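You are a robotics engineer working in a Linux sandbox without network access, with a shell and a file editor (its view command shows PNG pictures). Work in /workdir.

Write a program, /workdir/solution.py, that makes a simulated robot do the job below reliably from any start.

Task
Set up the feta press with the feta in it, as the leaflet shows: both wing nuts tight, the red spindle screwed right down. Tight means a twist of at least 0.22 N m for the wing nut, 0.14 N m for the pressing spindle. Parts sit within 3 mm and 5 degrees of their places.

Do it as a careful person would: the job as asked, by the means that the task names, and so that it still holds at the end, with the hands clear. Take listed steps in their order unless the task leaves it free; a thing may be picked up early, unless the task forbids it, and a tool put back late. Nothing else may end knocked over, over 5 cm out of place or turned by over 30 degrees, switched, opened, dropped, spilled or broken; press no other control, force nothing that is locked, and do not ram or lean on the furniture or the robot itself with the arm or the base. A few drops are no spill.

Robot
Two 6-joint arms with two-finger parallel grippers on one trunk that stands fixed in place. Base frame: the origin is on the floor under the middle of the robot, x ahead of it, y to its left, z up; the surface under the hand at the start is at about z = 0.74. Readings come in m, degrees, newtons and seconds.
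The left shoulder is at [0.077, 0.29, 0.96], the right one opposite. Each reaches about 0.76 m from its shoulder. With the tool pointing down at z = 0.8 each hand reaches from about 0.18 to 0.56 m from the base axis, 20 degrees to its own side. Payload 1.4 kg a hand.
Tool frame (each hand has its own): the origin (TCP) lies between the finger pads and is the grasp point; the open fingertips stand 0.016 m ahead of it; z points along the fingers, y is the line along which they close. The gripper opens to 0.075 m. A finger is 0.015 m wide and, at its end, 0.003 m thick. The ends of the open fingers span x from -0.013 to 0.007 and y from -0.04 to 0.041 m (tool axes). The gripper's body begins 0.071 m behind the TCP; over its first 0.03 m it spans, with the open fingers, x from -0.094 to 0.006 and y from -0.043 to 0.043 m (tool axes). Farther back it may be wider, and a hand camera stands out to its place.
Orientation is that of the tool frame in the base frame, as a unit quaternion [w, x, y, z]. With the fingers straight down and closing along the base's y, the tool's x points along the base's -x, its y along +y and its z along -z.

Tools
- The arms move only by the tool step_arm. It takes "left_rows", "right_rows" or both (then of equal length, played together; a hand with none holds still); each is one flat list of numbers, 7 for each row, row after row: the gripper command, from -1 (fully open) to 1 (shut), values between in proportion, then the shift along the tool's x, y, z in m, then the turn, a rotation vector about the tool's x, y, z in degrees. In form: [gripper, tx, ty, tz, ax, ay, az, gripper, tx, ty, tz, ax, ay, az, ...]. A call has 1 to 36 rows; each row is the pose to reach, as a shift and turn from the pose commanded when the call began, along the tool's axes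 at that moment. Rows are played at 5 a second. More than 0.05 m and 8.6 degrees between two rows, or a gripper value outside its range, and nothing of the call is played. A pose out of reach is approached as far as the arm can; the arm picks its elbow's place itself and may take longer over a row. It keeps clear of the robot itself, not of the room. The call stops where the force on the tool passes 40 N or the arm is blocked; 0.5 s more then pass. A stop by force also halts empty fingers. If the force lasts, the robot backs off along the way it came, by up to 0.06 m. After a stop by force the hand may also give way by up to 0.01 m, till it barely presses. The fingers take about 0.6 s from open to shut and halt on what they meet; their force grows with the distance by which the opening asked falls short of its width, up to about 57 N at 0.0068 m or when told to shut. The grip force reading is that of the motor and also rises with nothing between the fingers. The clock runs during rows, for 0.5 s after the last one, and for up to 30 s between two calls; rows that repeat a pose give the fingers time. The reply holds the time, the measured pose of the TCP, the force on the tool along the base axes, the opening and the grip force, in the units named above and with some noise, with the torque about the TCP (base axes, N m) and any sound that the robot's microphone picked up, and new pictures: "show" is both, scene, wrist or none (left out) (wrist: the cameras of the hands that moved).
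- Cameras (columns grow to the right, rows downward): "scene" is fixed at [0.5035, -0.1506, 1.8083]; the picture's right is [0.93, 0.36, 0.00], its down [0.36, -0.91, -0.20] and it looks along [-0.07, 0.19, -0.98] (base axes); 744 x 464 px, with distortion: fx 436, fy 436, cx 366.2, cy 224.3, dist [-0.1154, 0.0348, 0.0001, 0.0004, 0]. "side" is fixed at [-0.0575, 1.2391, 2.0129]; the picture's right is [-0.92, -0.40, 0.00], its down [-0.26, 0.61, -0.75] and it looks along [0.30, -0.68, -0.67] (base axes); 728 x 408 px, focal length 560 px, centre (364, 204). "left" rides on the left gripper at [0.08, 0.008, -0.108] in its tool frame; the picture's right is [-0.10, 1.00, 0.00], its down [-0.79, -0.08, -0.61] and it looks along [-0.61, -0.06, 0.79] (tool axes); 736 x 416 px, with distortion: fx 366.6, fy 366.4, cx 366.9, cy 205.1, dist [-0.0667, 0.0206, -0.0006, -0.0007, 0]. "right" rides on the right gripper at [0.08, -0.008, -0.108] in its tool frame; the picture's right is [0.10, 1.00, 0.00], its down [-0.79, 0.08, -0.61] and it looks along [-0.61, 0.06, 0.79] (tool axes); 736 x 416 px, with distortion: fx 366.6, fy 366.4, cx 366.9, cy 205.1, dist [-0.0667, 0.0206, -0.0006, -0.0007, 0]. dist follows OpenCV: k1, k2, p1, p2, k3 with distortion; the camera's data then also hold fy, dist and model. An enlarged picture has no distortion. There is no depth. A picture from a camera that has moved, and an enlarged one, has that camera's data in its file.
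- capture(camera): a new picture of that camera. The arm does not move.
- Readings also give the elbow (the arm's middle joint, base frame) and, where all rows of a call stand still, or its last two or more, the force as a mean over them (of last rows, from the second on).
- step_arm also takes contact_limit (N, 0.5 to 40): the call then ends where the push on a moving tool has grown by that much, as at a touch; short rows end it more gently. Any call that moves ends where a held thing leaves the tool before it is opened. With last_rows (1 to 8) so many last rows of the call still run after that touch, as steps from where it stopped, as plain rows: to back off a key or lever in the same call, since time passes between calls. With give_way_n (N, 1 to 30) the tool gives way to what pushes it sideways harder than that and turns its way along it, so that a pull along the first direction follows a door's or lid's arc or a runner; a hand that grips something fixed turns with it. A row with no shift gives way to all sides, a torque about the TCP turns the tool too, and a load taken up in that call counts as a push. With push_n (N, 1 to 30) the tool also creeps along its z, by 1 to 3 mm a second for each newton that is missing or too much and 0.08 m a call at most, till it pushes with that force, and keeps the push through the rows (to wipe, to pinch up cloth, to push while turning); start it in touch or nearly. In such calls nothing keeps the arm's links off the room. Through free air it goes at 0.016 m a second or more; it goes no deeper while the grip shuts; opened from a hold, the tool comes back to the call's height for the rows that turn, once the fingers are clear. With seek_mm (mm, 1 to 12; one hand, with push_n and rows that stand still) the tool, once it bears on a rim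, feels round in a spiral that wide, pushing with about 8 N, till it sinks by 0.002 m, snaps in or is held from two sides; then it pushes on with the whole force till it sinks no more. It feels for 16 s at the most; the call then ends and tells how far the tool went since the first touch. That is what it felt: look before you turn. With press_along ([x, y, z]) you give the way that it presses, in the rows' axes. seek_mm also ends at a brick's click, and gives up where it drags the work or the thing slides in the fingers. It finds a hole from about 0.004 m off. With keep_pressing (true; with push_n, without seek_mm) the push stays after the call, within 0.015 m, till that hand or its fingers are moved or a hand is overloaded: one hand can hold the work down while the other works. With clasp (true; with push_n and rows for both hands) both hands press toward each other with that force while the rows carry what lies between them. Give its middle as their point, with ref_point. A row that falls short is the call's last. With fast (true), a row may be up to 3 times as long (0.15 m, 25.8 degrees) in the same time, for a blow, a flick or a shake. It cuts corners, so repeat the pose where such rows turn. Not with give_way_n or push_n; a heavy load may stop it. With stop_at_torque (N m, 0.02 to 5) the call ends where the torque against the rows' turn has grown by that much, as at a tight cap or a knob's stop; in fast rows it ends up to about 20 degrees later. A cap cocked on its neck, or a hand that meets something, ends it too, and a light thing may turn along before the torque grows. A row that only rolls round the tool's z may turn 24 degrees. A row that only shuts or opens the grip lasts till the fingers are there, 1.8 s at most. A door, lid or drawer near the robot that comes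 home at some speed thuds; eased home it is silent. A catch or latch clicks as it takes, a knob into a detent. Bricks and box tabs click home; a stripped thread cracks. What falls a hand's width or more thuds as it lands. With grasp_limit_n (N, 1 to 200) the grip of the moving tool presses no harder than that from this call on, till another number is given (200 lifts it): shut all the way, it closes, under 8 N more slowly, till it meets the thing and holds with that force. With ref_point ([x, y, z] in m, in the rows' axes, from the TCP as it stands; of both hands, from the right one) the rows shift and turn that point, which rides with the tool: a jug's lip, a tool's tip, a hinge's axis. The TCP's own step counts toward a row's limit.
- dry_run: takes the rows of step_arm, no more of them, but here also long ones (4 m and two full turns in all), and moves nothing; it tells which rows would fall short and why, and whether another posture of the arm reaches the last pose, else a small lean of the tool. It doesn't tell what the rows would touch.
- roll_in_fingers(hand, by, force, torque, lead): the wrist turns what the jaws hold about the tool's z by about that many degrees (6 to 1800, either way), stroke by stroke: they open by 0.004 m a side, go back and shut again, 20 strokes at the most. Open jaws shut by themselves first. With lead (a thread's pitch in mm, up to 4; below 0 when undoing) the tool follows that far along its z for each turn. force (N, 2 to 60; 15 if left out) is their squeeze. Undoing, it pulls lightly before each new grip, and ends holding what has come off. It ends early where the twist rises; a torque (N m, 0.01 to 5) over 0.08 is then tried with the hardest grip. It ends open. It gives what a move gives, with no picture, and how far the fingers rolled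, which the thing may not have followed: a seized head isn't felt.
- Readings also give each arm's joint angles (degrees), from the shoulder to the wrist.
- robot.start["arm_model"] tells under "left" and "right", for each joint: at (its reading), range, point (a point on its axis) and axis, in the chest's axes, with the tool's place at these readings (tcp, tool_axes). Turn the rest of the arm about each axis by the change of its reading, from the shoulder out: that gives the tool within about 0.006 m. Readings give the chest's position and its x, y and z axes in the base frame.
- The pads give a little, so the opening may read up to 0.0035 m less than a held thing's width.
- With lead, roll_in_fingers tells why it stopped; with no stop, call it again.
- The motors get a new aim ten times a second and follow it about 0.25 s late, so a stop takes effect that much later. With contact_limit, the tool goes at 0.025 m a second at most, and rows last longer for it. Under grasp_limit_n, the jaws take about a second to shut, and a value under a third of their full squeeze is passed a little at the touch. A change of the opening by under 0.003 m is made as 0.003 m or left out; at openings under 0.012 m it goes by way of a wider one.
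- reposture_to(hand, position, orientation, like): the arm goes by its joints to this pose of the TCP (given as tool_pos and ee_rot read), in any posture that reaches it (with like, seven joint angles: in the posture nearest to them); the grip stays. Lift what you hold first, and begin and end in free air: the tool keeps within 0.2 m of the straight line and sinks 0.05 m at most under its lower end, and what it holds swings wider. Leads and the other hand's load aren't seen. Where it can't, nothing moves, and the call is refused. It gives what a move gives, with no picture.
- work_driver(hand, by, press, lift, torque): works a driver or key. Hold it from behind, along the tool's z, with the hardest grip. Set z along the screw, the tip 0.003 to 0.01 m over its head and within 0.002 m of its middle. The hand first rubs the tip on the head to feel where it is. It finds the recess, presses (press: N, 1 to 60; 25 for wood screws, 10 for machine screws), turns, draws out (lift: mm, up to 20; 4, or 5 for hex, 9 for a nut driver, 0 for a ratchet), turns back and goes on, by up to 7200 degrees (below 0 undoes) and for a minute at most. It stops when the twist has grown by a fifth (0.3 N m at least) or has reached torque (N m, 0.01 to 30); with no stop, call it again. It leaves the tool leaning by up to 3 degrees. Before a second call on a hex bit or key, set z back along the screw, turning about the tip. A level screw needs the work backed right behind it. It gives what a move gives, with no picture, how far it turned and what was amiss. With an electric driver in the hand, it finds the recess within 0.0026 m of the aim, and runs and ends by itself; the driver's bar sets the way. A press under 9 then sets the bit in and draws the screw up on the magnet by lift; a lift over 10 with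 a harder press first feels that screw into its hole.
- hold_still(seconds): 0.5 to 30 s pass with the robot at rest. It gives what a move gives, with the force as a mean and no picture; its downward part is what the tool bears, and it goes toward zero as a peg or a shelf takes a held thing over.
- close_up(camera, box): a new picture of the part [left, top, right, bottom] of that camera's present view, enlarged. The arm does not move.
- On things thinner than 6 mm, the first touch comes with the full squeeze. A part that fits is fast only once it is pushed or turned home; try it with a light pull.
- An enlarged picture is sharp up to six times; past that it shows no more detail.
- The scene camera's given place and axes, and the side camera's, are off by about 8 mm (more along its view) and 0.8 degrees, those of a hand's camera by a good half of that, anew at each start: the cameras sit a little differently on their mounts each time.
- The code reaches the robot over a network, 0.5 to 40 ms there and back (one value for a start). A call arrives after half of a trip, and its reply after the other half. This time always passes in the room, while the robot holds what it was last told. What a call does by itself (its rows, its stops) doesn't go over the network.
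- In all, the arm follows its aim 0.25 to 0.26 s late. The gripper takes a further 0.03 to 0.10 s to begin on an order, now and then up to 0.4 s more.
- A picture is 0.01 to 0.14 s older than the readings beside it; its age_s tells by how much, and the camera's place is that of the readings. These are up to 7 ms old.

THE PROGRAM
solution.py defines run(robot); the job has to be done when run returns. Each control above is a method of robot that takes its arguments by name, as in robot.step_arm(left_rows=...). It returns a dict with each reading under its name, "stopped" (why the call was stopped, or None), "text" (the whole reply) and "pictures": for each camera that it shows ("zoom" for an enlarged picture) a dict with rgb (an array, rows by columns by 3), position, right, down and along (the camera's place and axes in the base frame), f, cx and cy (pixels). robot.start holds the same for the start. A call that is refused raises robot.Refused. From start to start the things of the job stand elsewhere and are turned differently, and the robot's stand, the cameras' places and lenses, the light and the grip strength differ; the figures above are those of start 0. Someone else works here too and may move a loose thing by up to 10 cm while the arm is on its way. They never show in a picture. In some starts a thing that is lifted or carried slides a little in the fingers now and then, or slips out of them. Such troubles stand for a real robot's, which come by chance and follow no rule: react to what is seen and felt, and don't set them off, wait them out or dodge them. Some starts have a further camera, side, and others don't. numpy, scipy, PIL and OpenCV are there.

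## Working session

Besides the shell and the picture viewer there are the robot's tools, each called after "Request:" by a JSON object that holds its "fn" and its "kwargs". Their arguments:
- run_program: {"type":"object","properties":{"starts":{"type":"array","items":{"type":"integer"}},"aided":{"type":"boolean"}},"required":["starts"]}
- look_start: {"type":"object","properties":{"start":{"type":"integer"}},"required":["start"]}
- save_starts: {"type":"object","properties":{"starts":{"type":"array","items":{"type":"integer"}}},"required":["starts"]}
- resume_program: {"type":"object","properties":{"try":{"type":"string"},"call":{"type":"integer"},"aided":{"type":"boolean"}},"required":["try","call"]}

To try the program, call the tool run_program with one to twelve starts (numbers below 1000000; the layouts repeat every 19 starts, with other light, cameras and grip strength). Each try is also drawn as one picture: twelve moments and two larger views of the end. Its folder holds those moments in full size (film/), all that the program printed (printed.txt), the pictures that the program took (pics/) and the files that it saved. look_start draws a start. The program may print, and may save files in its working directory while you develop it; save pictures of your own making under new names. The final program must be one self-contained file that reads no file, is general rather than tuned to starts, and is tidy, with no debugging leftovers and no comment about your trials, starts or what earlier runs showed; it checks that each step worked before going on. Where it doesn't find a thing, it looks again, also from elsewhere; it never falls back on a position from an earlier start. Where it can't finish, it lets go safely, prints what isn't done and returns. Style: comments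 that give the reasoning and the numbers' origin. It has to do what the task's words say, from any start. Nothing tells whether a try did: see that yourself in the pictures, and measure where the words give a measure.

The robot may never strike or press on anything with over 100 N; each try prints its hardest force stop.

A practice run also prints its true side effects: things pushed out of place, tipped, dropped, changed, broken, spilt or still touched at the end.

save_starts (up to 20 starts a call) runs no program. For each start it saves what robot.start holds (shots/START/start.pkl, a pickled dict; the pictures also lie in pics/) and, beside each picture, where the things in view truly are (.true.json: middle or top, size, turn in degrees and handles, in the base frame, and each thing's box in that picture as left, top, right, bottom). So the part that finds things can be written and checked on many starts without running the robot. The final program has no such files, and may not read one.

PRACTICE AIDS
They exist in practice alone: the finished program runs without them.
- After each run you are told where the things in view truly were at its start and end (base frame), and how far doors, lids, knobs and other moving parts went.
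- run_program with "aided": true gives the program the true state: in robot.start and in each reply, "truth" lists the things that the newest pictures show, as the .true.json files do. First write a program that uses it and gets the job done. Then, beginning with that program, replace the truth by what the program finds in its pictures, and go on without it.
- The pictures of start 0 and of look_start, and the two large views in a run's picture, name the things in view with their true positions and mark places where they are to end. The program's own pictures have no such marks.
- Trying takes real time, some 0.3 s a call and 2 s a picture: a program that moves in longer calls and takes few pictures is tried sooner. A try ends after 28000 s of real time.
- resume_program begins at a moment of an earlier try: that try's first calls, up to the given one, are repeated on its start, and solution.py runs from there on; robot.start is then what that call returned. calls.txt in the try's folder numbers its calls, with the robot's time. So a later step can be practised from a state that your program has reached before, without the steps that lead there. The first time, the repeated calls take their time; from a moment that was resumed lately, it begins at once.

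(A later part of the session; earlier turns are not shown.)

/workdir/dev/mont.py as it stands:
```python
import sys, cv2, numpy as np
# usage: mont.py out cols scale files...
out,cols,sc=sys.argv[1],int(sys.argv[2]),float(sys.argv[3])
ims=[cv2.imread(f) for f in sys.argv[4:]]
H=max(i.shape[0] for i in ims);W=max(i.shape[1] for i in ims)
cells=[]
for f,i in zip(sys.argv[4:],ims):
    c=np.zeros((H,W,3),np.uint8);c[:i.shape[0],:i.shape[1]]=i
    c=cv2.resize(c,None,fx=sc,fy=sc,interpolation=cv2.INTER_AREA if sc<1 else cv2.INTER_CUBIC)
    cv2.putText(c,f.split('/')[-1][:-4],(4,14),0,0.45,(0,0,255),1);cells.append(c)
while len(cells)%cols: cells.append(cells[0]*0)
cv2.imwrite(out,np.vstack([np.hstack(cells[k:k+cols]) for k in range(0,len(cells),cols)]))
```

View /tmp/m.jpg

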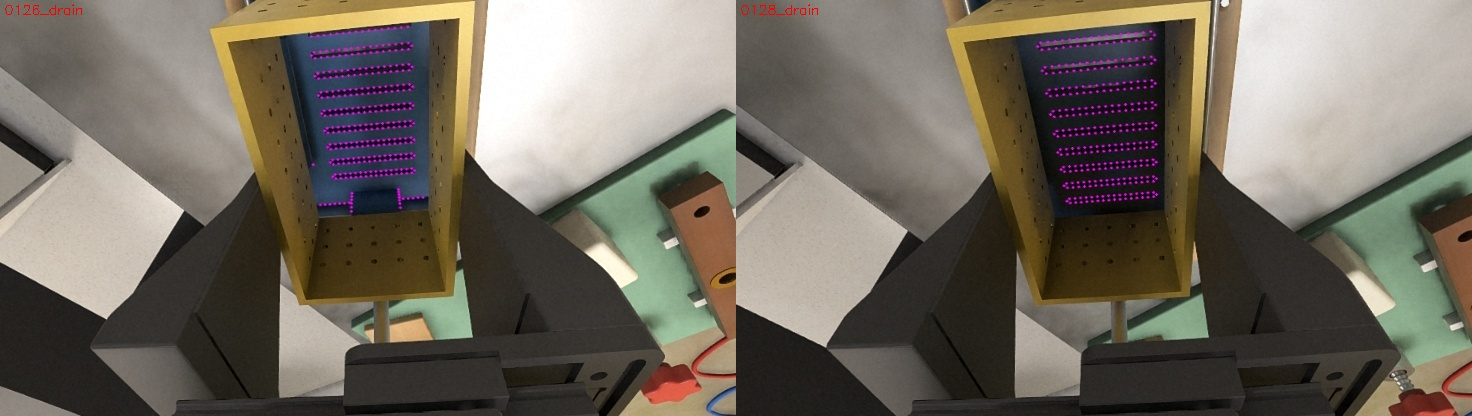

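```bash
cd /workdir; dev/lg 032_start44 374 475 190 | grep -v "route rows\|steer miss\|see \(base\|tray\|drain\|mould\|plate\|tube\|bar\|green\|spindle\|feta\)"
```

```text
 374 552.7 step r 1 p [398.8 158.3 868.1] q [48 53 57 43 4 52] w40.9 g0 F [-0.97, -1.25, -0.35] M [0.0, 0.01, -0.01] 
 375 553.6 step r 2 p [389. 141.7 900.5] q [48 47 62 45 4 52] w40.9 g0 F [2.4, 2.6, -1.1] M [0.02, 0.02, 0.02] 
 376 553.6 EST bar[0.7, -0.4, 110.8, 0.1] dra[-0.8, 0.1, 28.2, 0.1] mou[-0.9, 0.0, 34.7, -0.1] pla[-1.7, 0.9, 73.9, -0.2] tub[88.4, 0.7, 24.9, 90.0] tub[-88.1, -0.3, 24.8, 29.9] tra[-0.5, -0
 376 553.6 TRU tra[-0.0, 1.0, 33.0]+0 dra[1.0, 0.0, 42.0]+0 mou[1.0, 0.0, 61.0]+0 fet[1.0, 0.0, 54.0]+0 pla[2.0, 0.1, 89.0]+0 bar[-0.0, 1.0, 117.0]+0 tub[-88.1, -0.1, 67.0]+2 tub[88.0, 1.1, 
 376 553.6 CHECKPOINT nut1 after call 376
 376 553.6 >> start_thread nut 
 376 553.6 leg nut right grasp [0. 9.5 23.8] z [0.0, -0.79, -0.61] y [-1.0, -0.0, -0.0] via [413.3 -69.2 753.8] cpu 3.0
 376 553.6 >> take right nut 
 377 561.6 step r 20 p [403.8 -250.7 840.1] q [9 7 137 1 -3 2] w40.9 g0 F [-0.4, -0.2, 1.6] M [-0.01, -0.01, -0.02] 
 378 561.6 see nut right f366 True [0.53 0.80 n206] [0.80 0.98 n219] d [0.8 2.6 -0.1 -16.1 -0.8 0.7]
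 379 561.6 see nut right f1415 True [0.78 0.94 n220] d [-0.1 -0.2 0.2 -0.9 -0.2 -0.9]
 379 561.6 !! take the nut lies otherwise than planned
 379 561.6 !! start_thread the nut lies otherwise than planned
 379 561.6 TROUBLE the nut lies otherwise than planned
 379 561.6 >> recover 
 379 561.6 >> start_thread nut 
 379 561.6 leg nut right grasp [2.9 9.1 23.8] z [-0.25, -0.75, -0.61] y [-0.95, 0.31, -0.0] via [374.1 18.3 743.5] cpu 2.8
 379 561.6 >> take right nut 
 380 566.1 step r 4 p [403.3 -249.4 837.2] q [9 8 138 -1 -3 2] w40.9 g0 F [-0.21, -0.33, 0.76] M [0.01, 0.0, 0.07] 
 381 566.1 see nut right f366 True [0.81 0.97 n219] [0.81 0.97 n219] d [0.1 0.4 0.1 -0. -0. -0.]
 382 566.1 see nut right f1426 True [0.76 0.87 n220] d [-0. 0. 0.1 -0.2 -0. -0.2]
 383 567.4 step r 1 {'grasp_limit_n': 200} p [403.2 -249.2 835.9] q [9 9 138 -1 -3 2] w54.9 g0 F [-0.68, 0.03, 0.17] M [-0.01, 0.02, -0.01] 
 384 568.5 step r 3 p [412.7 -246.4 790.2] q [10 19 139 -13 -4 3] w54.9 g0 F [0.8, -0.4, -0.3] M [0.02, 0.01, 0.01] 
 385 568.5 see nut right f366 True [0.80 0.74 n210] [0.81 0.75 n210] d [0.3 0.1 -0. -0.1 -0.1 -0.2]
 386 568.5 see nut right f1453 True [0.74 0.67 n215] d [-0.2 -0. 0.2 -0. 0. -0.1]
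 387 569.8 step r 2 p [414.1 -246.4 785.4] q [10 21 139 -14 -4 3] w54.9 g0 F [-1.4, 0.9, 0.3] M [0.02, 0.04, 0.04] 
 388 570.7 step r 2 p [415. -247.1 786.1] q [10 21 138 -14 -4 3] w54.9 g0 F [0.0, 0.2, 0.6] M [0.01, -0.01, 0.01] 
 389 572.2 step r 2 {'contact_limit': 5} p [425.8 -246.6 770.9] q [9 25 136 -16 -4 3] w54.9 g0 F [-0.6, 0.3, 1.0] M [-0.03, 0.02, 0.01] 
 390 573.2 step r 2 p [427.5 -246.4 770.8] q [9 26 136 -16 -4 3] w54.9 g0 F [0.1, 0.2, -0.2] M [-0.01, -0.01, 0.02] 
 391 575.9 step r 1 {'grasp_limit_n': 30} p [429. -246.4 770.7] q [9 26 136 -17 -4 3] w0.0 g8 F [-0.11, -0.17, 0.59] M [0.01, 0.01, 0.0] 
 392 577.0 step r 1 p [429. -246.2 770.7] q [9 26 136 -17 -4 3] w48.0 g0 F [0.12, -0.07, 0.03] M [0.01, 0.02, 0.01] 
 393 578.0 step r 2 p [404.1 -248.9 800.8] q [10 16 141 -12 -4 3] w48.0 g0 F [0.3, 0.0, -0.3] M [0.02, -0.03, -0.01] 
 393 578.0 !! take the fingers missed the nut
 393 578.0 !! start_thread the fingers missed the nut
 393 578.0 TROUBLE the fingers missed the nut
 393 578.0 >> recover 
 393 578.0 >> start_thread nut 
 393 578.0 leg nut right grasp [3.2 9.9 22.5] z [-0.27, -0.82, -0.5] y [-0.95, 0.31, -0.0] via [431.8 -96.7 755.5] cpu 2.9
 393 578.0 >> take right nut 
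 394 582.5 step r 5 p [408.6 -247.3 840.7] q [9 13 127 13 -3 3] w48.0 g0 F [-0.24, -0.18, -0.54] M [-0.03, 0.01, 0.01] 
 395 582.5 see nut right f366 False [0.14 0.04 n219] [0.45 0.72 n220] d [-0. -0. 0. 0. -0. -0.]
 396 582.5 see nut right f1429 False [0.08 0.08 n219] [0.29 0.59 n216] d [-0. -0. 0. 0. -0. -0.]
 396 582.5 !! take the nut isn't where it was
 396 582.5 !! start_thread the nut isn't where it was
 396 582.5 TROUBLE the nut isn't where it was
 396 582.5 >> recover 
 396 582.5 >> find_again nut
 396 582.5 >> take_stock nut
 397 588.1 step r 23 p [99.2 -563. 1004.2] q [-80 5 94 81 0 0] w48.0 g0 F [-0.33, 1.12, -0.45] M [0.0, 0.0, -0.03] 
 404 588.1 see nut scene f844 True [0.65 0.84 n210] [0.68 0.82 n210] d [-0.1 0.4 -0. -0. 0. -0.6]
 404 588.1 see nut scene f844 True [0.83 0.99 n187] [0.84 0.97 n162] d [-0.2 0.4 0. -0. -0. -0.8]
 404 588.1 >> start_thread nut 
 404 588.1 leg nut right grasp [0. 11.9 14.9] z [0.0, -0.99, 0.13] y [1.0, 0.0, 0.0] via [450.8 -232.2 760.6] cpu 8.7
 404 588.1 >> take right nut 
 405 603.4 step r 22 p [475.4 -230.4 851.2] q [10 42 77 56 1 -6] w48.0 g0 F [-0.8, 0.3, -0.1] M [0.02, 0.03, 0.0] 
 406 603.4 see nut right f366 True [0.59 0.93 n172] [0.76 0.98 n185] d [0.6 -0.6 -0.3 -14.4 -3.4 -0.6]
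 407 603.4 see nut right f1427 True [0.80 0.96 n184] d [-0. -0. 0.2 -1.7 -0.2 -0.2]
 407 603.4 !! take the nut lies otherwise than planned
 407 603.4 !! start_thread the nut lies otherwise than planned
 407 603.4 TROUBLE the nut lies otherwise than planned
 407 603.4 >> recover 
 407 603.4 >> start_thread nut 
 407 603.4 leg nut right grasp [-3.7 11.3 14.9] z [0.31, -0.94, 0.13] y [0.95, 0.31, 0.0] via [373.8 -229.2 760.6] cpu 8.8
 407 603.4 >> take right nut 
 408 614.0 step r 4 p [476.4 -236.5 845.3] q [8 43 76 57 1 -6] w48.0 g0 F [-0.44, -0.05, 0.2] M [0.0, -0.01, 0.02] 
 409 614.0 see nut right f366 True [0.75 0.96 n171] [0.75 0.96 n170] d [-0.4 2. -0.2 -0.1 -0.2 0.2]
 410 614.0 see nut right f1432 True [0.81 0.95 n170] d [-0. 0. 0.1 -0.3 0. -0.]
 411 615.2 step r 1 {'grasp_limit_n': 200} p [476.5 -237.3 845.2] q [8 43 76 56 1 -6] w55.0 g0 F [0.29, -0.24, 0.24] M [0.02, -0.01, 0.01] 
 412 616.4 step r 3 p [479.3 -230.3 795.4] q [9 48 79 48 1 -5] w55.0 g0 F [-0.6, 0.3, 0.8] M [-0.04, 0.01, 0.04] 
 413 617.3 step r 2 p [477.1 -232.4 795.2] q [9 47 81 47 1 -5] w55.0 g0 F [1.3, -0.1, -0.6] M [0.02, 0.01, -0.01] 
 414 618.2 step r 2 p [479.8 -233. 797.9] q [9 47 80 48 1 -5] w55.0 g0 F [-0.3, -0.2, 0.0] M [0.02, -0.02, 0.01] 
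 415 618.2 see nut right f366 True [0.81 0.97 n183] [0.82 0.97 n183] d [0.5 -0.1 -0.1 0. -0. -0.]
 416 618.2 see nut right f1390 True [0.77 0.97 n182] d [-0.1 -0.1 0.2 -0.2 -0. -0.1]
 417 619.4 step r 2 p [478.8 -232.9 794.7] q [9 47 80 48 1 -5] w55.0 g0 F [-0.8, -0.1, -0.2] M [-0.01, 0.0, 0.03] 
 418 620.4 step r 2 p [479. -232.8 792.] q [9 48 80 48 1 -5] w55.0 g0 F [-1.4, -1.0, -0.1] M [-0.01, 0.02, 0.01] 
 419 621.9 step r 2 {'contact_limit': 5} p [483.3 -231.9 772.9] q [9 51 80 45 1 -5] w55.0 g0 F [-0.5, -0.1, 0.5] M [0.02, 0.03, 0.01] 
 420 622.8 step r 2 p [481.9 -231.7 771.] q [9 51 80 44 1 -5] w55.0 g0 F [-0.2, 0.1, 0.4] M [0.0, 0.0, 0.01] 
 421 624.1 step r 1 {'grasp_limit_n': 30} p [482.3 -231.5 770.9] q [9 50 81 44 1 -5] w39.9 g26 F [-0.23, -0.15, 0.45] M [0.02, -0.01, -0.03] 
 422 625.1 step r 2 p [482.8 -231.5 794.4] q [9 48 79 48 1 -5] w39.9 g25 F [0.9, -0.1, -1.3] M [0.02, 0.02, -0.03] 
 423 625.1 see nut right f366 True [0.82 0.98 n164] [0.82 0.98 n164] d [-0.1 0.2 -0.3 -0.4 0.5 0.]
 424 625.1 see nut right f1303 True [0.75 0.95 n165] d [-0.2 -0.1 0.3 0.1 0. 0.]
 424 625.1 taken [0.4 0.1 -1.6 0.2 0.7 -0.1]
 424 625.1 leg nut right grasp [-3.4 10. 15.4] z [0.31, -0.94, 0.14] y [0.95, 0.31, 0.0] via [471.4 -216.3 760.6] cpu 9.1
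 424 625.1 >> hover right 
 425 639.5 step r 23 p [466.8 -231.2 797.7] q [7 30 114 22 -10 92] w39.8 g32 F [0.5, -0.2, 0.1] M [0.01, 0.03, 0.04] 
 426 639.5 see nut right f366 True [0.82 0.98 n164] [0.82 0.98 n164] d [0.1 -0.1 -0.1 -0.1 0.1 -0.1]
 427 639.5 see nut right f1303 True [0.74 0.96 n165] d [-0.1 0.1 0.1 -0.1 0.1 -0.1]
 427 639.5 aim [-1.4 0.9 27.6 0.1 0.4 0.3] stray 1.8 infingers [0.4 0.1 -1.6 0.4 0.6 -0.1]
 427 639.5 >> set_down right 
 428 640.8 step r 2 p [470. -232.2 782.1] q [7 32 115 18 -10 93] w39.8 g31 F [0.1, 0.2, 0.8] M [0.02, -0.01, 0.03] 
 429 641.7 step r 2 {'contact_limit': 3} p [469.5 -232.7 777.8] q [7 33 115 18 -10 92] w39.8 g31 F [-0.8, 0.5, 0.2] M [-0.01, -0.01, 0.04] 
 429 641.7 >> release right 
 430 642.7 step r 1 p [470.8 -233.2 777.5] q [7 33 115 17 -11 93] w46.8 g0 F [-0.13, -0.08, 0.65] M [0.01, -0.02, -0.04] 
 431 643.6 step r 2 p [458.9 -228.8 812.9] q [8 26 116 23 -11 94] w46.8 g0 F [0.5, -0.5, 0.1] M [0.01, -0.02, -0.03] 
 432 643.6 see nut right f366 True [0.63 0.93 n182] [0.82 0.96 n175] d [3.3 -0.5 0.5 -0.8 17. -0.1]
 433 643.6 see nut right f1353 True [0.76 0.99 n175] d [-0.1 0.1 0.2 -0.1 0.4 -0.]
 433 643.6 leg nut right grasp [-2.9 9.1 23.8] z [0.25, -0.75, -0.61] y [0.95, 0.31, 0.0] via [409.7 5.9 743.5] cpu 2.8
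 433 643.6 >> take right nut 
 434 649.9 step r 13 p [474.6 -265.5 839.] q [-13 51 79 63 35 69] w46.8 g0 F [-1.28, 0.33, 0.37] M [0.0, 0.01, -0.02] 
 435 649.9 see nut right f366 True [0.78 0.98 n214] [0.80 0.95 n213] d [-0.5 0.7 0.2 0.2 0. -0.2]
 436 649.9 see nut right f1450 True [0.77 0.93 n214] d [0. 0. -0.1 -0. -0. 0.1]
 437 651.2 step r 1 {'grasp_limit_n': 200} p [474. -265.3 840.6] q [-13 50 80 63 35 69] w54.7 g0 F [0.29, -0.24, -0.41] M [0.0, 0.02, -0.02] 
 438 652.3 step r 3 p [477. -255. 792.2] q [-12 57 80 56 36 70] w54.7 g0 F [-0.3, -0.2, 1.3] M [-0.04, -0.01, 0.01] 
 439 652.3 see nut right f366 True [0.77 0.95 n214] [0.78 0.96 n214] d [-0.2 -0.4 -0.6 0. -0.1 -0.2]
 440 652.3 see nut right f1410 True [0.75 0.90 n214] d [-0. -0. -0.1 -0. 0. 0.2]
 441 653.5 step r 2 p [476.8 -253.9 786.6] q [-11 57 81 55 36 70] w54.7 g0 F [-0.1, -0.5, 0.0] M [0.01, 0.0, -0.01] 
 442 654.4 step r 2 p [475.8 -252.6 785.5] q [-11 57 81 55 36 70] w54.7 g0 F [0.4, -1.1, 0.3] M [-0.02, 0.0, 0.02] 
 443 655.9 step r 2 {'contact_limit': 5} p [476.2 -240.7 771.4] q [-10 58 83 51 36 72] w54.7 g0 F [1.5, 0.0, 0.7] M [0.0, 0.02, 0.02] 
 444 656.9 step r 2 p [475.8 -239.8 770.6] q [-10 58 83 51 36 72] w54.7 g0 F [-0.5, 0.0, 0.9] M [0.0, 0.0, 0.05] 
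 445 658.2 step r 1 {'grasp_limit_n': 30} p [476.2 -239.7 770.8] q [-10 58 83 51 36 72] w40.0 g26 F [-0.41, 0.03, -0.03] M [0.01, -0.01, 0.03] 
 446 659.1 step r 2 p [476.3 -239.6 794.] q [-10 55 82 54 36 72] w40.0 g26 F [0.7, 0.0, -0.4] M [0.01, -0.02, -0.03] 
 447 659.1 see nut right f366 True [0.80 0.97 n194] [0.81 0.97 n193] d [-0. 0. -0.6 0.1 0.1 -0.]
 448 659.1 see nut right f1359 True [0.75 0.99 n153] d [-0.1 -0. 0.3 0.2 0.1 0.1]
 448 659.1 taken [-1. -0.1 -0.4 0.2 0. 0.]
 448 659.1 leg nut right grasp [-3. 9.3 22.8] z [0.25, -0.75, -0.61] y [0.95, 0.31, 0.0] via [444.8 4.7 743.5] cpu 2.7
 448 659.1 >> hover right 
 449 668.6 step r 30 p [446.9 4.4 796.] q [32 57 63 53 29 -59] w40.0 g26 F [-0.4, -0.01, -0.28] M [-0.01, 0.04, -0.05] 
 450 668.6 see nut right f366 True [0.79 0.98 n194] [0.79 0.98 n195] d [0.1 0.3 -0.1 0.5 -0.2 0.]
 451 668.6 see nut right f1352 True [0.71 0.99 n196] d [-0.1 0.1 -0. -0. -0.1 -0.3]
 451 668.6 aim [-1.1 0. 27.8 0.6 0. -0.2] stray 1.1 infingers [-1.2 -0.1 -0.2 0.5 -0.5 0.]
 451 668.6 >> set_down right 
 452 669.8 step r 2 p [448.8 4.4 773.1] q [32 60 63 51 28 -60] w40.0 g26 F [-1.5, -1.3, 0.6] M [0.0, 0.0, 0.02] 
 453 670.9 step r 2 {'contact_limit': 3} p [448.6 4.7 769.1] q [32 60 63 50 28 -60] w25.5 g0 F [0.6, 0.3, -0.7] M [-0.01, 0.0, 0.01] STOP stopped in row 2 (right hand): touch; the commanded 
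 453 670.9 !! set_down the nut has slipped
 453 670.9 !! start_thread the nut has slipped
 453 670.9 TROUBLE the nut has slipped
 453 670.9 >> recover 
 453 670.9 >> shed right
 454 673.5 hold l 0 {'seconds': 2} p [83.1 563.3 1002.3] q [82 5 94 80 0 1] w24.1 g0 F [0.11, 0.03, 0.19] M [0.03, 0.01, 0.0] 
 455 674.6 step r 1 p [448.2 5.7 769.3] q [32 60 63 50 29 -60] w75.0 g0 F [-0.34, -0.03, 0.22] M [-0.03, 0.04, 0.01] 
 456 675.5 step r 2 p [454.3 -16.1 802.] q [30 56 63 56 29 -62] w75.0 g0 F [-0.6, 0.0, -1.2] M [0.02, 0.04, 0.01] 
 456 675.5 >> find_again nut
 456 675.5 >> take_stock nut
 457 683.3 step r 36 p [308.6 -531.6 989.7] q [-45 21 77 80 10 -21] w75.0 g0 F [1.0, 0.0, 0.9] M [-0.01, 0.02, 0.02] 
 458 687.4 step r 18 p [97.2 -562.9 1001.9] q [-81 5 95 80 0 -1] w75.0 g0 F [0.21, -0.14, -0.43] M [0.02, 0.01, 0.05] 
 465 687.4 see nut scene f844 True [0.66 0.81 n210] [0.67 0.84 n209] d [-0.1 0.2 -0. -0. 0. -0.4]
 465 687.4 >> search nut 
 466 694.0 step l 23 p [335.6 77.4 923.9] q [-39 17 98 54 3 -8] w24.1 g0 F [-0.28, 0.08, 0.16] M [0.01, 0.01, -0.01] 
 467 694.0 see nut left f366 True [0.73 0.95 n215] [0.76 0.97 n216] d [-0.1 0.3 0.1 -0. 0. 0.2]
 467 694.0 >> start_thread nut 
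 467 694.0 leg nut left grasp [1.4 0. 18.9] z [-0.13, 0.0, -0.99] y [-0.0, -1.0, -0.0] direct cpu 0.3
 467 694.0 >> take left nut 
 468 699.1 step l 12 p [448.2 -2.6 836.] q [-39 64 38 74 -4 40] w24.1 g0 F [0.9, -0.8, 0.6] M [0.02, -0.02, -0.01] 
 469 699.1 see nut left f366 True [0.69 0.97 n191] [0.81 1.00 n193] d [-1.2 -3.4 0.1 -9.9 0.4 -4.8]
 470 699.1 see nut left f1173 True [0.73 0.99 n192] d [-0.1 -0. 0.6 -1. 0.7 -0.1]
 470 699.1 !! take the nut lies otherwise than planned
 470 699.1 !! start_thread the nut lies otherwise than planned
 470 699.1 TROUBLE the nut lies otherwise than planned
 470 699.1 >> recover 
 470 699.1 >> start_thread nut 
 470 699.1 leg nut left grasp [0. 3.1 28.1] z [0.0, -0.26, -0.97] y [1.0, 0.0, 0.0] direct cpu 0.3
 470 699.1 >> take left nut 
 471 704.3 step l 20 p [432.4 -5.3 838.9] q [-35 46 72 48 0 -42] w24.1 g0 F [1.49, -1.3, -0.32] M [0.01, -0.01, 0.01] 
 472 704.3 see nut left f366 True [0.81 0.92 n205] [0.81 0.92 n205] d [0.7 1. 0.7 0.1 0.1 -0.1]
 473 704.3 see nut left f1429 True [0.77 0.96 n205] d [-0.4 0.1 0.6 0.1 0.1 -0.]
 474 705.6 step l 1 {'grasp_limit_n': 200} p [432.8 -3.2 836.8] q [-35 46 73 48 0 -42] w56.1 g0 F [1.32, -0.92, -0.02] M [0.0, 0.02, 0.02] 
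 475 706.8 step l 3 p [438.9 -6.7 797.] q [-35 50 75 41 0 -42] w56.1 g0 F [-0.3, 0.7, 1.0] M [0.0, 0.01, 0.02] 
```

```bash
cd /workdir; dev/lg 032_start44 560 625 170 | grep -v "route rows\|steer miss\|see \(base\|tray\|drain\|mould\|plate\|tube\|green\|spindle\|feta\)" | cut -c1-170 | tail -62; ls runs/032_start44/ov | tail -12 | tr '\n' ' '
```

```text
 583 854.2 step l 1 {'grasp_limit_n': 60} p [489. 160.9 889.4] q [-16 47 59 75 9 -74] w15.5 g53 F [0.13, -0.2, 0.0] M [0.07, 0.09, 0.01] 
 584 861.4 step l 33 {'stop_at_torque': 0.33} p [489.6 161.6 888.8] q [-20 45 62 79 -7 113] w14.7 g53 F [3.0, -0.7, 1.0] M [-0.02, 0.2, 0.01] 
 585 862.5 step l 1 p [489.2 161.4 888.6] q [-20 45 63 79 -7 113] w59.6 g0 F [0.91, -0.42, -0.13] M [0.02, 0.0, 0.0] 
 585 862.5 ### stroke roll -74..113 lean 9 z 127.5 False
 586 866.0 step l 15 {'fast': True} p [488.5 160.6 887.6] q [-16 48 58 74 7 -62] w59.6 g0 F [1.3, -1.3, 0.5] M [-0.03, -0.01, 0.01] 
 587 866.0 see bar left f366 True [0.80 0.87 n181] [0.80 0.87 n180] d [-0. -0.2 -0.2 -0. -0.1 -0.]
 587 866.0 see nut left f366 False [0.71 0.44 n202] [0.71 0.44 n202] d [0. -0. -0. 0. 0. 0.]
 588 866.0 see nut left f1055 True [0.72 0.50 n203] [0.73 0.50 n203] d [0.1 -0.1 0.3 0. 0. 12.9]
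 589 867.7 step l 3 p [487.5 160.9 887.7] q [-16 47 59 75 9 -76] w59.6 g0 F [1.9, -0.1, -0.4] M [-0.04, -0.02, -0.03] 
 590 868.6 step l 2 p [490.3 160.1 890.7] q [-16 47 58 76 9 -76] w59.6 g0 F [-2.3, 0.6, 0.0] M [-0.02, 0.0, 0.01] 
 591 869.5 step l 2 p [487.4 160.8 887.2] q [-16 47 59 76 8 -76] w59.6 g0 F [1.9, -0.4, 0.3] M [0.04, -0.02, 0.03] 
 592 870.5 step l 2 p [487.9 160.5 887.1] q [-16 47 60 75 8 -76] w59.6 g0 F [0.0, 0.0, -0.2] M [0.01, -0.02, 0.0] 
 593 871.4 step l 1 {'grasp_limit_n': 60} p [488.7 160. 887.2] q [-16 47 60 75 8 -76] w15.5 g53 F [-1.01, 0.14, -0.22] M [0.02, -0.01, 0.0] 
 594 878.6 step l 33 {'stop_at_torque': 0.33} p [489.7 162. 886.5] q [-20 45 62 79 -7 112] w14.8 g53 F [-1.8, 1.2, 0.1] M [0.03, 0.01, 0.04] 
 595 879.7 step l 1 p [489.2 162.2 886.6] q [-20 45 63 79 -7 112] w59.6 g0 F [0.47, 0.0, -0.4] M [-0.01, 0.02, -0.01] 
 595 879.7 ### stroke roll -76..112 lean 8 z 127.1 False
 596 883.2 step l 15 {'fast': True} p [489.5 159.8 887.8] q [-16 48 57 75 8 -63] w59.6 g0 F [3.6, -0.3, 0.1] M [0.01, 0.01, 0.01] 
 597 883.2 see bar left f366 True [0.80 0.97 n181] [0.80 0.90 n181] d [-1.3 0.8 -0. 0. -0. -0.]
 597 883.2 see nut left f366 True [0.71 0.48 n197] [0.71 0.51 n197] d [0.1 -0. -0.1 -0.1 0. 13.1]
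 598 883.2 see nut left f1093 False [0.29 0.38 n197] d [0. 0. -0. 0. 0. -0.]
 598 883.2 !! screw_down the nut isn't on its thread
 598 883.2 TROUBLE the nut isn't on its thread
 598 883.2 >> recover 
 598 883.2 >> find_on_press nut
 599 886.3 step l 10 p [352.4 144.8 947.4] q [-22 21 87 75 1 -53] w59.6 g0 F [1.25, -0.53, 0.44] M [0.03, -0.01, 0.02] 
 600 886.3 see bar left f366 True [0.82 0.87 n397] [0.82 0.87 n396] d [0.6 -1.1 0.2 -0.1 -0. -0.1]
 600 886.3 see nut left f366 True [0.71 0.71 n146] [0.72 0.73 n144] d [0.1 -0.4 -0.6 -0.1 0.9 -0.3]
 601 886.3 see nut left f1431 True [0.78 0.73 n146] d [0.1 -0. 0.1 -0.1 -0.5 0.2]
 601 886.3 >> screw_down nut 
 602 889.2 step l 8 p [486.5 153.5 964.7] q [-16 40 53 82 7 -76] w59.6 g0 F [-1.39, 0.57, -0.51] M [-0.01, 0.0, -0.02] 
 603 889.2 see bar left f366 True [0.84 0.90 n189] [0.84 0.95 n189] d [0. -0.3 -0.4 -0. -0. 0.]
 603 889.2 see nut left f366 True [0.68 0.64 n223] [0.68 0.63 n222] d [0.1 0.2 -0. 0. -0.1 0.4]
 604 889.2 see nut left f1187 True [0.73 0.67 n222] d [-0. 0. 0.1 -0.1 0.1 0.1]
 605 890.3 step l 1 {'grasp_limit_n': 200} p [486.5 153.6 965.] q [-16 40 53 82 7 -76] w59.6 g0 F [-1.68, 0.49, -0.43] M [0.01, 0.0, -0.01] 
 606 891.5 step l 3 p [486. 156.8 912.4] q [-16 46 54 81 8 -77] w59.6 g0 F [-0.4, 0.6, 0.7] M [-0.01, 0.01, -0.03] 
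 607 891.5 see bar left f366 True [0.83 0.84 n250] [0.83 0.84 n250] d [0.1 0.4 -0.3 -0. -0. -0.1]
 607 891.5 see nut left f366 True [0.69 0.65 n222] [0.70 0.65 n222] d [0. 0.1 -0. 0.2 -0.4 -0.]
 608 891.5 see nut left f1114 True [0.70 0.62 n222] d [0. 0. 0.1 0. 0. 0.1]
 609 892.8 step l 2 p [487. 156.9 907.2] q [-16 46 56 79 8 -77] w59.6 g0 F [-0.8, -0.5, 0.4] M [0.01, 0.0, 0.02] 
 610 894.3 step l 2 {'contact_limit': 5} p [488.2 160.2 887.2] q [-16 47 59 75 8 -77] w59.6 g0 F [0.0, 0.3, 0.8] M [0.02, 0.0, 0.04] 
 611 895.2 step l 2 p [488.5 160.1 885.8] q [-16 47 59 75 8 -77] w59.6 g0 F [0.5, 1.0, 0.1] M [0.01, 0.02, 0.0] 
 612 896.6 step l 1 {'grasp_limit_n': 60} p [488.7 160.1 884.8] q [-16 47 60 75 8 -77] w15.5 g53 F [-0.44, -0.19, 0.14] M [0.0, 0.03, -0.04] 
 613 903.7 step l 33 {'stop_at_torque': 0.33} p [490. 163.3 884.] q [-20 45 64 77 -7 110] w15.0 g53 F [1.6, -0.4, 1.0] M [-0.02, 0.18, 0.05] 
 614 904.9 step l 1 p [488.1 164.1 882.8] q [-20 44 65 77 -7 110] w59.6 g0 F [1.98, -0.58, 0.48] M [0.0, 0.01, 0.01] 
 614 904.9 ### stroke roll -77..110 lean 8 z 126.0 False
 615 908.2 step l 14 {'fast': True} p [489.2 160. 885.] q [-16 48 58 74 8 -65] w59.6 g0 F [-0.4, 0.1, -0.9] M [0.0, -0.05, -0.01] 
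 616 908.2 see bar left f366 True [0.79 0.90 n193] [0.79 0.90 n193] d [0.4 -0.1 -0.3 -0. -0.1 -0.1]
 616 908.2 see nut left f366 True [0.71 0.58 n201] [0.71 0.57 n201] d [0.2 -0.1 0.4 -0. 0.1 10.4]
 617 908.2 see nut left f1078 True [0.72 0.62 n201] d [-0. -0. 0.1 0. -0. 0.1]
 618 909.8 step l 3 p [488.1 160. 886.4] q [-16 47 59 75 8 -76] w59.6 g0 F [0.6, -0.7, -0.3] M [-0.01, 0.03, 0.0] 
 619 911.0 step l 1 {'grasp_limit_n': 60} p [488.8 160.7 886.9] q [-16 47 59 75 8 -76] w15.5 g53 F [-0.75, 0.03, -0.42] M [-0.06, -0.14, -0.02] 
 620 918.1 step l 33 {'stop_at_torque': 0.33} p [489.7 161.7 887.] q [-21 44 64 78 -7 111] w14.8 g53 F [2.0, 0.3, -0.3] M [-0.04, 0.11, 0.02] 
 621 919.2 step l 1 p [488.9 161.9 887.8] q [-21 44 63 78 -7 111] w60.2 g0 F [0.87, -0.21, -0.14] M [0.03, -0.01, 0.04] 
 621 919.2 ### stroke roll -76..111 lean 8 z 126.4 False
 622 922.8 step l 15 {'fast': True} p [487.2 160.2 884.6] q [-16 47 59 73 8 -64] w60.2 g0 F [2.0, -0.7, 0.2] M [-0.04, 0.0, -0.01] 
 623 922.8 see bar left f366 True [0.79 0.91 n196] [0.79 0.92 n196] d [0.3 0. -0.3 -0. -0.1 0.2]
 623 922.8 see nut left f366 False [0.72 0.43 n198] [0.72 0.44 n198] d [0. 0. -0. 0. -0. -0.]
 624 922.8 see nut left f1062 False [0.72 0.43 n198] [0.72 0.44 n198] d [0. 0. -0. 0. -0. -0.]
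 624 922.8 !! screw_down the nut isn't on its thread
 624 922.8 GAVE UP the nut isn't on its thread
 625 928.9 step l 25 p [87.4 566.5 1002.7] q [81 6 93 80 0 1] w60.2 g0 F [-0.64, -0.73, -0.14] M [0.05, -0.02, -0.02] 
 625 928.9 END bar[-0.4, -0.5, 111.0, 0.1] dra[-0.9, 0.2, 28.2, 0.1] mou[-0.9, 0.1, 34.7, -0.1] pla[-1.8, 1.0, 73.9, -0.2] tub[88.3, 0.7, 24.8, 89.9] tub[-88.0, -0.3, 24.
0603_bar.jpg 0603_nut.jpg 0603_tube.jpg 0607_bar.jpg 0607_nut.jpg 0616_bar.jpg 0616_nut.jpg 0616_tube.jpg 0623_bar.jpg 0623_nut.jpg 0623_tube.jpg 0624_nut.jpg 
```

```bash
cd /workdir; python3 dev/mont.py /tmp/m.jpg 2 1 runs/032_start44/ov/0597_nut.jpg runs/032_start44/ov/0598_nut.jpg runs/032_start44/ov/0623_nut.jpg runs/032_start44/ov/0624_nut.jpg; dev/lg 032_start52 355 520 170 | grep -v "route rows\|steer miss\|see \(base\|tray\|drain\|mould\|plate\|tube\|green\|spindle\|feta\|bar\)\|q \[" | cut -c1-150
```

```text
 355 483.8 EST bar[-0.5, 0.5, 110.8, -0.2] dra[0.4, -0.8, 27.0, 0.1] mou[0.2, -0.1, 34.6, 0.1] pla[-0.3, 0.4, 73.3, -0.2] tub[87.8, 0.1, 24.8, 0.0] tu
 355 483.8 TRU tra[-1.0, -0.1, 33.0]+1 dra[-1.1, 0.9, 42.0]+0 mou[-1.0, -0.1, 61.0]+0 fet[-2.0, 0.9, 54.0]+0 pla[-1.0, -0.1, 89.0]+0 bar[-1.0, -0.1, 1
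 355 483.8 CHECKPOINT nut1 after call 355
 355 483.8 >> start_thread nut 
 355 483.8 leg nut right grasp [-3.4 10.5 21.1] z [0.29, -0.88, -0.38] y [0.95, 0.31, 0.0] via [383.2 -72.9 743.5] cpu 3.9
 355 483.8 >> take right nut 
 357 492.8 see nut right f366 True [0.84 0.96 n162] [0.84 0.95 n160] d [-0.1 -1.4 -0.9 0.2 -0.4 1.1]
 358 492.8 see nut right f1440 True [0.81 0.96 n162] d [0.1 0. 0.6 -0.1 -1.1 0.3]
 362 496.3 see nut right f366 True [0.81 0.95 n160] [0.80 0.95 n159] d [0.8 0.7 0.4 -0. -0.2 0.3]
 363 496.3 see nut right f1431 True [0.77 0.97 n159] d [0. -0. 0.4 -0.2 -0.5 0.1]
 369 504.0 !! take the fingers missed the nut
 369 504.0 !! start_thread the fingers missed the nut
 369 504.0 TROUBLE the fingers missed the nut
 369 504.0 >> recover 
 369 504.0 >> start_thread nut 
 369 504.0 leg nut right grasp [-3.6 11. 19.6] z [0.3, -0.92, -0.26] y [0.95, 0.31, 0.0] via [449.4 7.3 743.5] cpu 3.4
 369 504.0 >> take right nut 
 371 509.0 see nut right f366 False [0.21 0.00 n188] [0.30 0.21 n161] d [-0. -0. 0. 0. -0. -0.]
 372 509.0 see nut right f1434 False [0.10 0.00 n188] [0.19 0.30 n125] d [-0. -0. 0. 0. -0. -0.]
 372 509.0 !! take the nut isn't where it was
 372 509.0 !! start_thread the nut isn't where it was
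 372 509.0 TROUBLE the nut isn't where it was
 372 509.0 >> recover 
 372 509.0 >> find_again nut
 372 509.0 >> take_stock nut
 384 520.2 see nut scene f1231 True [0.78 0.99 n164] [0.79 0.99 n164] d [0. -0.2 -0.3 0.5 -0. 0.1]
 384 520.2 see nut scene f1231 True [0.73 0.89 n225] [0.76 0.93 n229] d [-0. 0. -0. -0. -0. 0.1]
 384 520.2 >> start_thread nut 
 384 520.2 leg nut right grasp [0. 6. 26.9] z [0.0, -0.5, -0.87] y [1.0, 0.0, 0.0] direct cpu 0.3
 384 520.2 >> take right nut 
 386 527.3 see nut right f366 True [0.81 0.99 n205] [0.81 0.99 n205] d [0.8 -2. 0.4 -0.2 0.1 0.2]
 387 527.3 see nut right f1417 True [0.78 0.99 n205] d [0.1 -0.1 0. -0.1 -0. 0.]
 391 530.7 see nut right f366 True [0.76 0.95 n207] [0.77 0.95 n207] d [-0.2 -0.1 -0.2 -0. -0. 0.]
 392 530.7 see nut right f1376 True [0.75 0.96 n207] d [-0.1 0.2 0.2 -0. 0. 0.1]
 400 538.7 see nut right f366 True [0.78 0.94 n183] [0.77 0.93 n193] d [-0.1 -0.1 0.6 -0.2 -0.1 0.1]
 401 538.7 see nut right f1301 True [0.80 0.94 n183] d [-0.1 0.3 0.2 -0.1 0.1 -0.1]
 401 538.7 taken [-0.4 -0.1 -0.6 0.1 -0.4 -0.1]
 401 538.7 leg nut right grasp [0. 5.8 26.2] z [0.0, -0.49, -0.87] y [1.0, -0.0, 0.0] direct cpu 0.3
 401 538.7 >> hover right 
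 403 547.2 see nut right f366 True [0.75 0.75 n183] [0.76 0.76 n183] d [0. -0. 0. 0. 0.1 0.1]
 404 547.2 see nut right f1296 True [0.76 0.81 n183] d [0. -0.2 0.1 0.1 0. -0.1]
 404 547.2 aim [66.3 -3.1 27.5 6.6 -4.6 -0.5] stray 66.4 infingers [-0.2 -0.1 -0.9 -0. -0.5 -0.1]
 406 549.2 see nut right f366 True [0.77 0.77 n183] [0.77 0.77 n183] d [-0. 0. -0. 0. 0.1 0.1]
 407 549.2 see nut right f1296 True [0.76 0.82 n183] d [0. -0.1 0.1 0.1 -0. -0.1]
 407 549.2 aim [-2.6 0.2 22. 0.4 0.3 1.] stray 2.8 infingers [-0.2 -0.1 -1. -0.1 -0.7 -0.1]
 407 549.2 >> line_up right 
 412 553.4 see nut right f366 True [0.77 0.74 n183] [0.78 0.73 n186] d [0. 0.1 -0.1 -0. 0.1 0.1]
 413 553.4 see nut right f1296 True [0.75 0.79 n183] d [0. -0.1 0.1 0.1 -0. -0.1]
 413 553.4 aim [1.7 -0.4 8. 0.1 -0.1 -0.4] stray 1.8 infingers [-0.2 -0.1 -1. -0.1 -0.8 -0.1]
 418 557.6 see nut right f366 True [0.76 0.74 n183] [0.77 0.74 n191] d [-0. 0.1 -0. 0. 0.1 0.1]
 419 557.6 see nut right f1296 True [0.76 0.79 n183] d [0. -0.1 0.1 0. -0. -0.1]
 419 557.6 aim [0.6 0.9 8.6 0.1 -0. 0.2] stray 1.1 infingers [-0.2 -0.1 -1. -0.1 -0.8 -0.2]
 421 560.3 >> line_up right 
 426 564.0 see nut right f366 True [0.75 0.73 n183] [0.76 0.73 n191] d [-0.1 0.1 -0.1 0.1 0.3 0.1]
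 427 564.0 see nut right f1296 True [0.74 0.77 n183] d [-0. -0.1 0.1 0.2 0.1 -0.1]
 427 564.0 aim [1. 1.4 7.2 0.4 0.3 -0.4] stray 1.8 infingers [-0.2 0. -1. -0.3 -1.3 -0.]
 432 568.2 see nut right f366 True [0.75 0.72 n183] [0.75 0.72 n183] d [-0. 0.1 -0. 0.1 0.2 0.1]
 433 568.2 see nut right f1296 True [0.74 0.76 n183] d [0. -0.1 0.1 0.1 0. -0.1]
 433 568.2 aim [-0.2 -1.7 5.3 -0.1 0.4 -0.1] stray 1.7 infingers [-0.2 0.1 -1. -0.4 -1.6 0.]
 438 572.5 see nut right f366 True [0.75 0.74 n183] [0.77 0.74 n183] d [-0. 0.1 -0. 0.1 0.1 0.1]
 439 572.5 see nut right f1296 True [0.74 0.78 n183] d [0. -0.1 0.1 0.1 0. -0.1]
 439 572.5 aim [1.8 2. 9.4 0.5 -0.2 0.1] stray 2.7 infingers [-0.3 0.1 -1. -0.4 -1.8 -0.]
 444 576.7 see nut right f366 True [0.75 0.74 n183] [0.76 0.74 n183] d [-0. 0.1 -0. 0. 0.1 0.1]
 445 576.7 see nut right f1296 True [0.75 0.78 n183] d [0. -0.1 0.1 0.1 -0. -0.1]
 445 576.7 aim [1.2 1.3 9.2 0.4 0. -0.1] stray 1.7 infingers [-0.3 0.1 -1. -0.5 -2. 0.]
 447 579.4 >> line_up right 
 452 583.1 see nut right f366 True [0.75 0.71 n183] [0.75 0.72 n192] d [-0. -0.1 -0.1 -0.1 0.2 0.1]
 453 583.1 see nut right f1289 True [0.76 0.77 n183] d [0. -0.1 0. 0. 0. -0.]
 453 583.1 aim [2.6 0.1 7.5 -0.3 0. -0.1] stray 2.6 infingers [-0.1 0.1 -1. -0.7 -2. 0.1]
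 455 585.8 >> line_up right 
 460 589.5 see nut right f366 True [0.76 0.70 n183] [0.77 0.72 n191] d [-0. 0.1 -0.1 0.2 0.1 0.2]
 461 589.5 see nut right f1296 True [0.75 0.74 n183] d [0. -0. 0. 0.2 0. -0.]
 461 589.5 aim [-0.9 2.1 5.7 0.3 0.1 0.2] stray 2.3 infingers [-0.2 0.1 -0.9 -0.7 -2.4 -0.1]
 463 592.0 >> line_up right 
 465 592.9 see nut right f366 True [0.75 0.71 n183] [0.76 0.71 n184] d [-0. 0.1 -0. 0.1 0.1 0.1]
 466 592.9 see nut right f1296 True [0.74 0.74 n183] d [0. -0. 0. 0.1 -0. -0.]
 466 592.9 aim [-1.9 0.5 6.6 0.2 0.4 -0.2] stray 2.0 infingers [-0.2 0.1 -0.9 -0.7 -2.6 -0.2]
 468 595.4 >> line_up right 
 472 598.2 see nut right f366 True [0.76 0.73 n183] [0.76 0.71 n183] d [-0. 0. 0. 0. 0. 0.]
 473 598.2 see nut right f1296 True [0.75 0.76 n183] d [0. -0.1 0.1 0. -0. -0.]
 473 598.2 aim [-0.7 -1.4 7.5 0.1 -0.2 0.] stray 1.6 infingers [-0.2 0.1 -1. -0.7 -2.6 -0.2]
 475 600.9 !! start_thread the nut doesn't find its thread
 475 600.9 TROUBLE the nut doesn't find its thread
 475 600.9 >> recover 
 475 600.9 >> shed right
 480 610.4 >> start_thread nut 
 480 610.4 leg nut left grasp [0. 3.1 28.1] z [0.0, -0.26, -0.97] y [-1.0, -0.0, -0.0] direct cpu 0.3
 480 610.4 >> take left nut 
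 483 624.3 see nut left f366 False [0.38 0.73 n209] [0.42 0.74 n214] d [0. -0. 0. 0. -0. 0.]
 484 624.3 see nut left f1436 False [0.28 0.75 n215] [0.30 0.79 n214] d [0. -0. 0. 0. -0. 0.]
 484 624.3 !! take the nut isn't where it was
 484 624.3 !! start_thread the nut isn't where it was
 484 624.3 TROUBLE the nut isn't where it was
 484 624.3 >> recover 
 484 624.3 >> find_on_press nut
 486 630.0 see nut left f366 False [0.33 0.06 n227] [0.45 0.73 n203] d [-0. -0. 0. 0. -0. -0.]
 487 630.0 see nut left f1222 False [0.25 0.09 n199] [0.35 0.67 n192] d [-0. -0. 0. 0. -0. -0.]
 489 635.1 see nut left f366 True [0.50 0.80 n124] [0.60 0.91 n185] d [17. 8.4 -4. -0.2 -0.3 -5.3]
 490 635.1 see nut left f1457 True [0.39 0.85 n183] d [-1. -3.4 -4.4 1.1 1.1 -1.1]
 490 635.1 >> start_thread nut 
 490 635.1 leg nut left grasp [0. 3.1 28.1] z [0.0, -0.26, -0.97] y [-1.0, -0.0, -0.0] direct cpu 0.3
 490 635.1 >> take left nut 
 492 638.0 see nut left f366 False [0.36 0.75 n209] [0.49 0.83 n224] d [0. -0. 0. -0. -0. -0.]
 493 638.0 see nut left f1438 False [0.27 0.78 n206] [0.30 0.76 n215] d [0. -0. 0. -0. -0. -0.]
 493 638.0 !! take the nut isn't where it was
 493 638.0 !! start_thread the nut isn't where it was
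 493 638.0 TROUBLE the nut isn't where it was
 493 638.0 >> recover 
 493 638.0 >> find_on_press nut
 495 644.2 see nut left f366 False [0.27 0.00 n218] [0.48 0.61 n217] d [-0. 0. -0. 0. -0. 0.]
 496 644.2 see nut left f1317 False [0.14 0.00 n223] [0.39 0.74 n137] d [-0. 0. -0. 0. -0. 0.]
 498 649.6 see nut left f366 True [0.58 0.95 n181] [0.62 0.93 n177] d [0.8 0.4 -0.5 -1.2 -1.5 -0.2]
 499 649.6 see nut left f1456 True [0.41 0.88 n178] d [0.6 1.3 0.8 1.5 -2. 1.3]
 499 649.6 >> start_thread nut 
 499 649.6 leg nut left grasp [0. 3.1 28.1] z [0.0, -0.26, -0.97] y [-1.0, -0.0, -0.0] direct cpu 0.3
 499 649.6 >> take left nut 
 501 652.4 see nut left f366 False [0.26 0.54 n211] [0.48 0.81 n225] d [0. -0. 0. 0. 0. -0.]
 502 652.4 see nut left f1437 False [0.24 0.43 n206] [0.31 0.78 n213] d [0. -0. 0. 0. 0. -0.]
 502 652.4 !! take the nut isn't where it was
 502 652.4 !! start_thread the nut isn't where it was
 502 652.4 TROUBLE the nut isn't where it was
 502 652.4 >> recover 
 502 652.4 >> find_on_press nut
 504 658.7 see nut left f366 False [0.22 0.00 n223] [0.46 0.70 n193] d [0. 0. 0. 0. -0. 0.]
 505 658.7 see nut left f1315 False [0.14 0.00 n223] [0.39 0.72 n136] d [0. 0. 0. 0. -0. 0.]
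 507 663.8 see nut left f366 True [0.61 0.82 n185] [0.64 0.74 n178] d [0.8 0.7 -0.2 2.4 -3.1 -1.2]
 508 663.8 see nut left f1457 True [0.44 0.86 n182] d [-0.1 0.9 1.4 -0.8 -0.6 -1.9]
 508 663.8 >> start_thread nut 
 508 663.8 leg nut left grasp [0. 3.1 28.1] z [0.0, -0.26, -0.97] y [-1.0, -0.0, -0.0] direct cpu 0.3
 508 663.8 >> take left nut 
 510 666.7 see nut left f366 False [0.26 0.30 n210] [0.45 0.79 n224] d [0. -0. 0. 0. 0. 0.]
 511 666.7 see nut left f1437 False [0.23 0.25 n210] [0.33 0.79 n214] d [0. -0. 0. 0. 0. 0.]
 511 666.7 !! take the nut isn't where it was
 511 666.7 !! start_thread the nut isn't where it was
 511 666.7 TROUBLE the nut isn't where it was
 511 666.7 >> recover 
 511 666.7 >> find_on_press nut
 513 672.9 see nut left f366 False [0.23 0.00 n223] [0.45 0.64 n191] d [0. 0. 0. 0. 0. -0.]
 514 672.9 see nut left f1303 False [0.13 0.00 n224] [0.35 0.70 n98] d [0. 0. 0. 0. 0. -0.]
 516 678.0 see nut left f366 True [0.62 0.81 n175] [0.65 0.73 n173] d [0.6 0.5 -0.2 0.8 -2.2 0.7]
 517 678.0 see nut left f1456 True [0.45 0.86 n171] d [-0. 0.7 1.8 -1.6 -0.4 0.]
 517 678.0 >> start_thread nut 
 517 678.0 leg nut left grasp [0. 3.1 28.1] z [0.0, -0.26, -0.97] y [-1.0, -0.0, -0.0] direct cpu 0.3
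 517 678.0 >> take left nut 
 519 680.9 see nut left f366 False [0.25 0.38 n208] [0.47 0.80 n226] d [-0. -0. 0. 0. -0. -0.]
 520 680.9 see nut left f1434 False [0.23 0.25 n208] [0.32 0.80 n213] d [-0. -0. 0. 0. -0. -0.]
 520 680.9 !! take the nut isn't where it was
 520 680.9 !! start_thread the nut isn't where it was
 520 680.9 GAVE UP the nut isn't where it was
```

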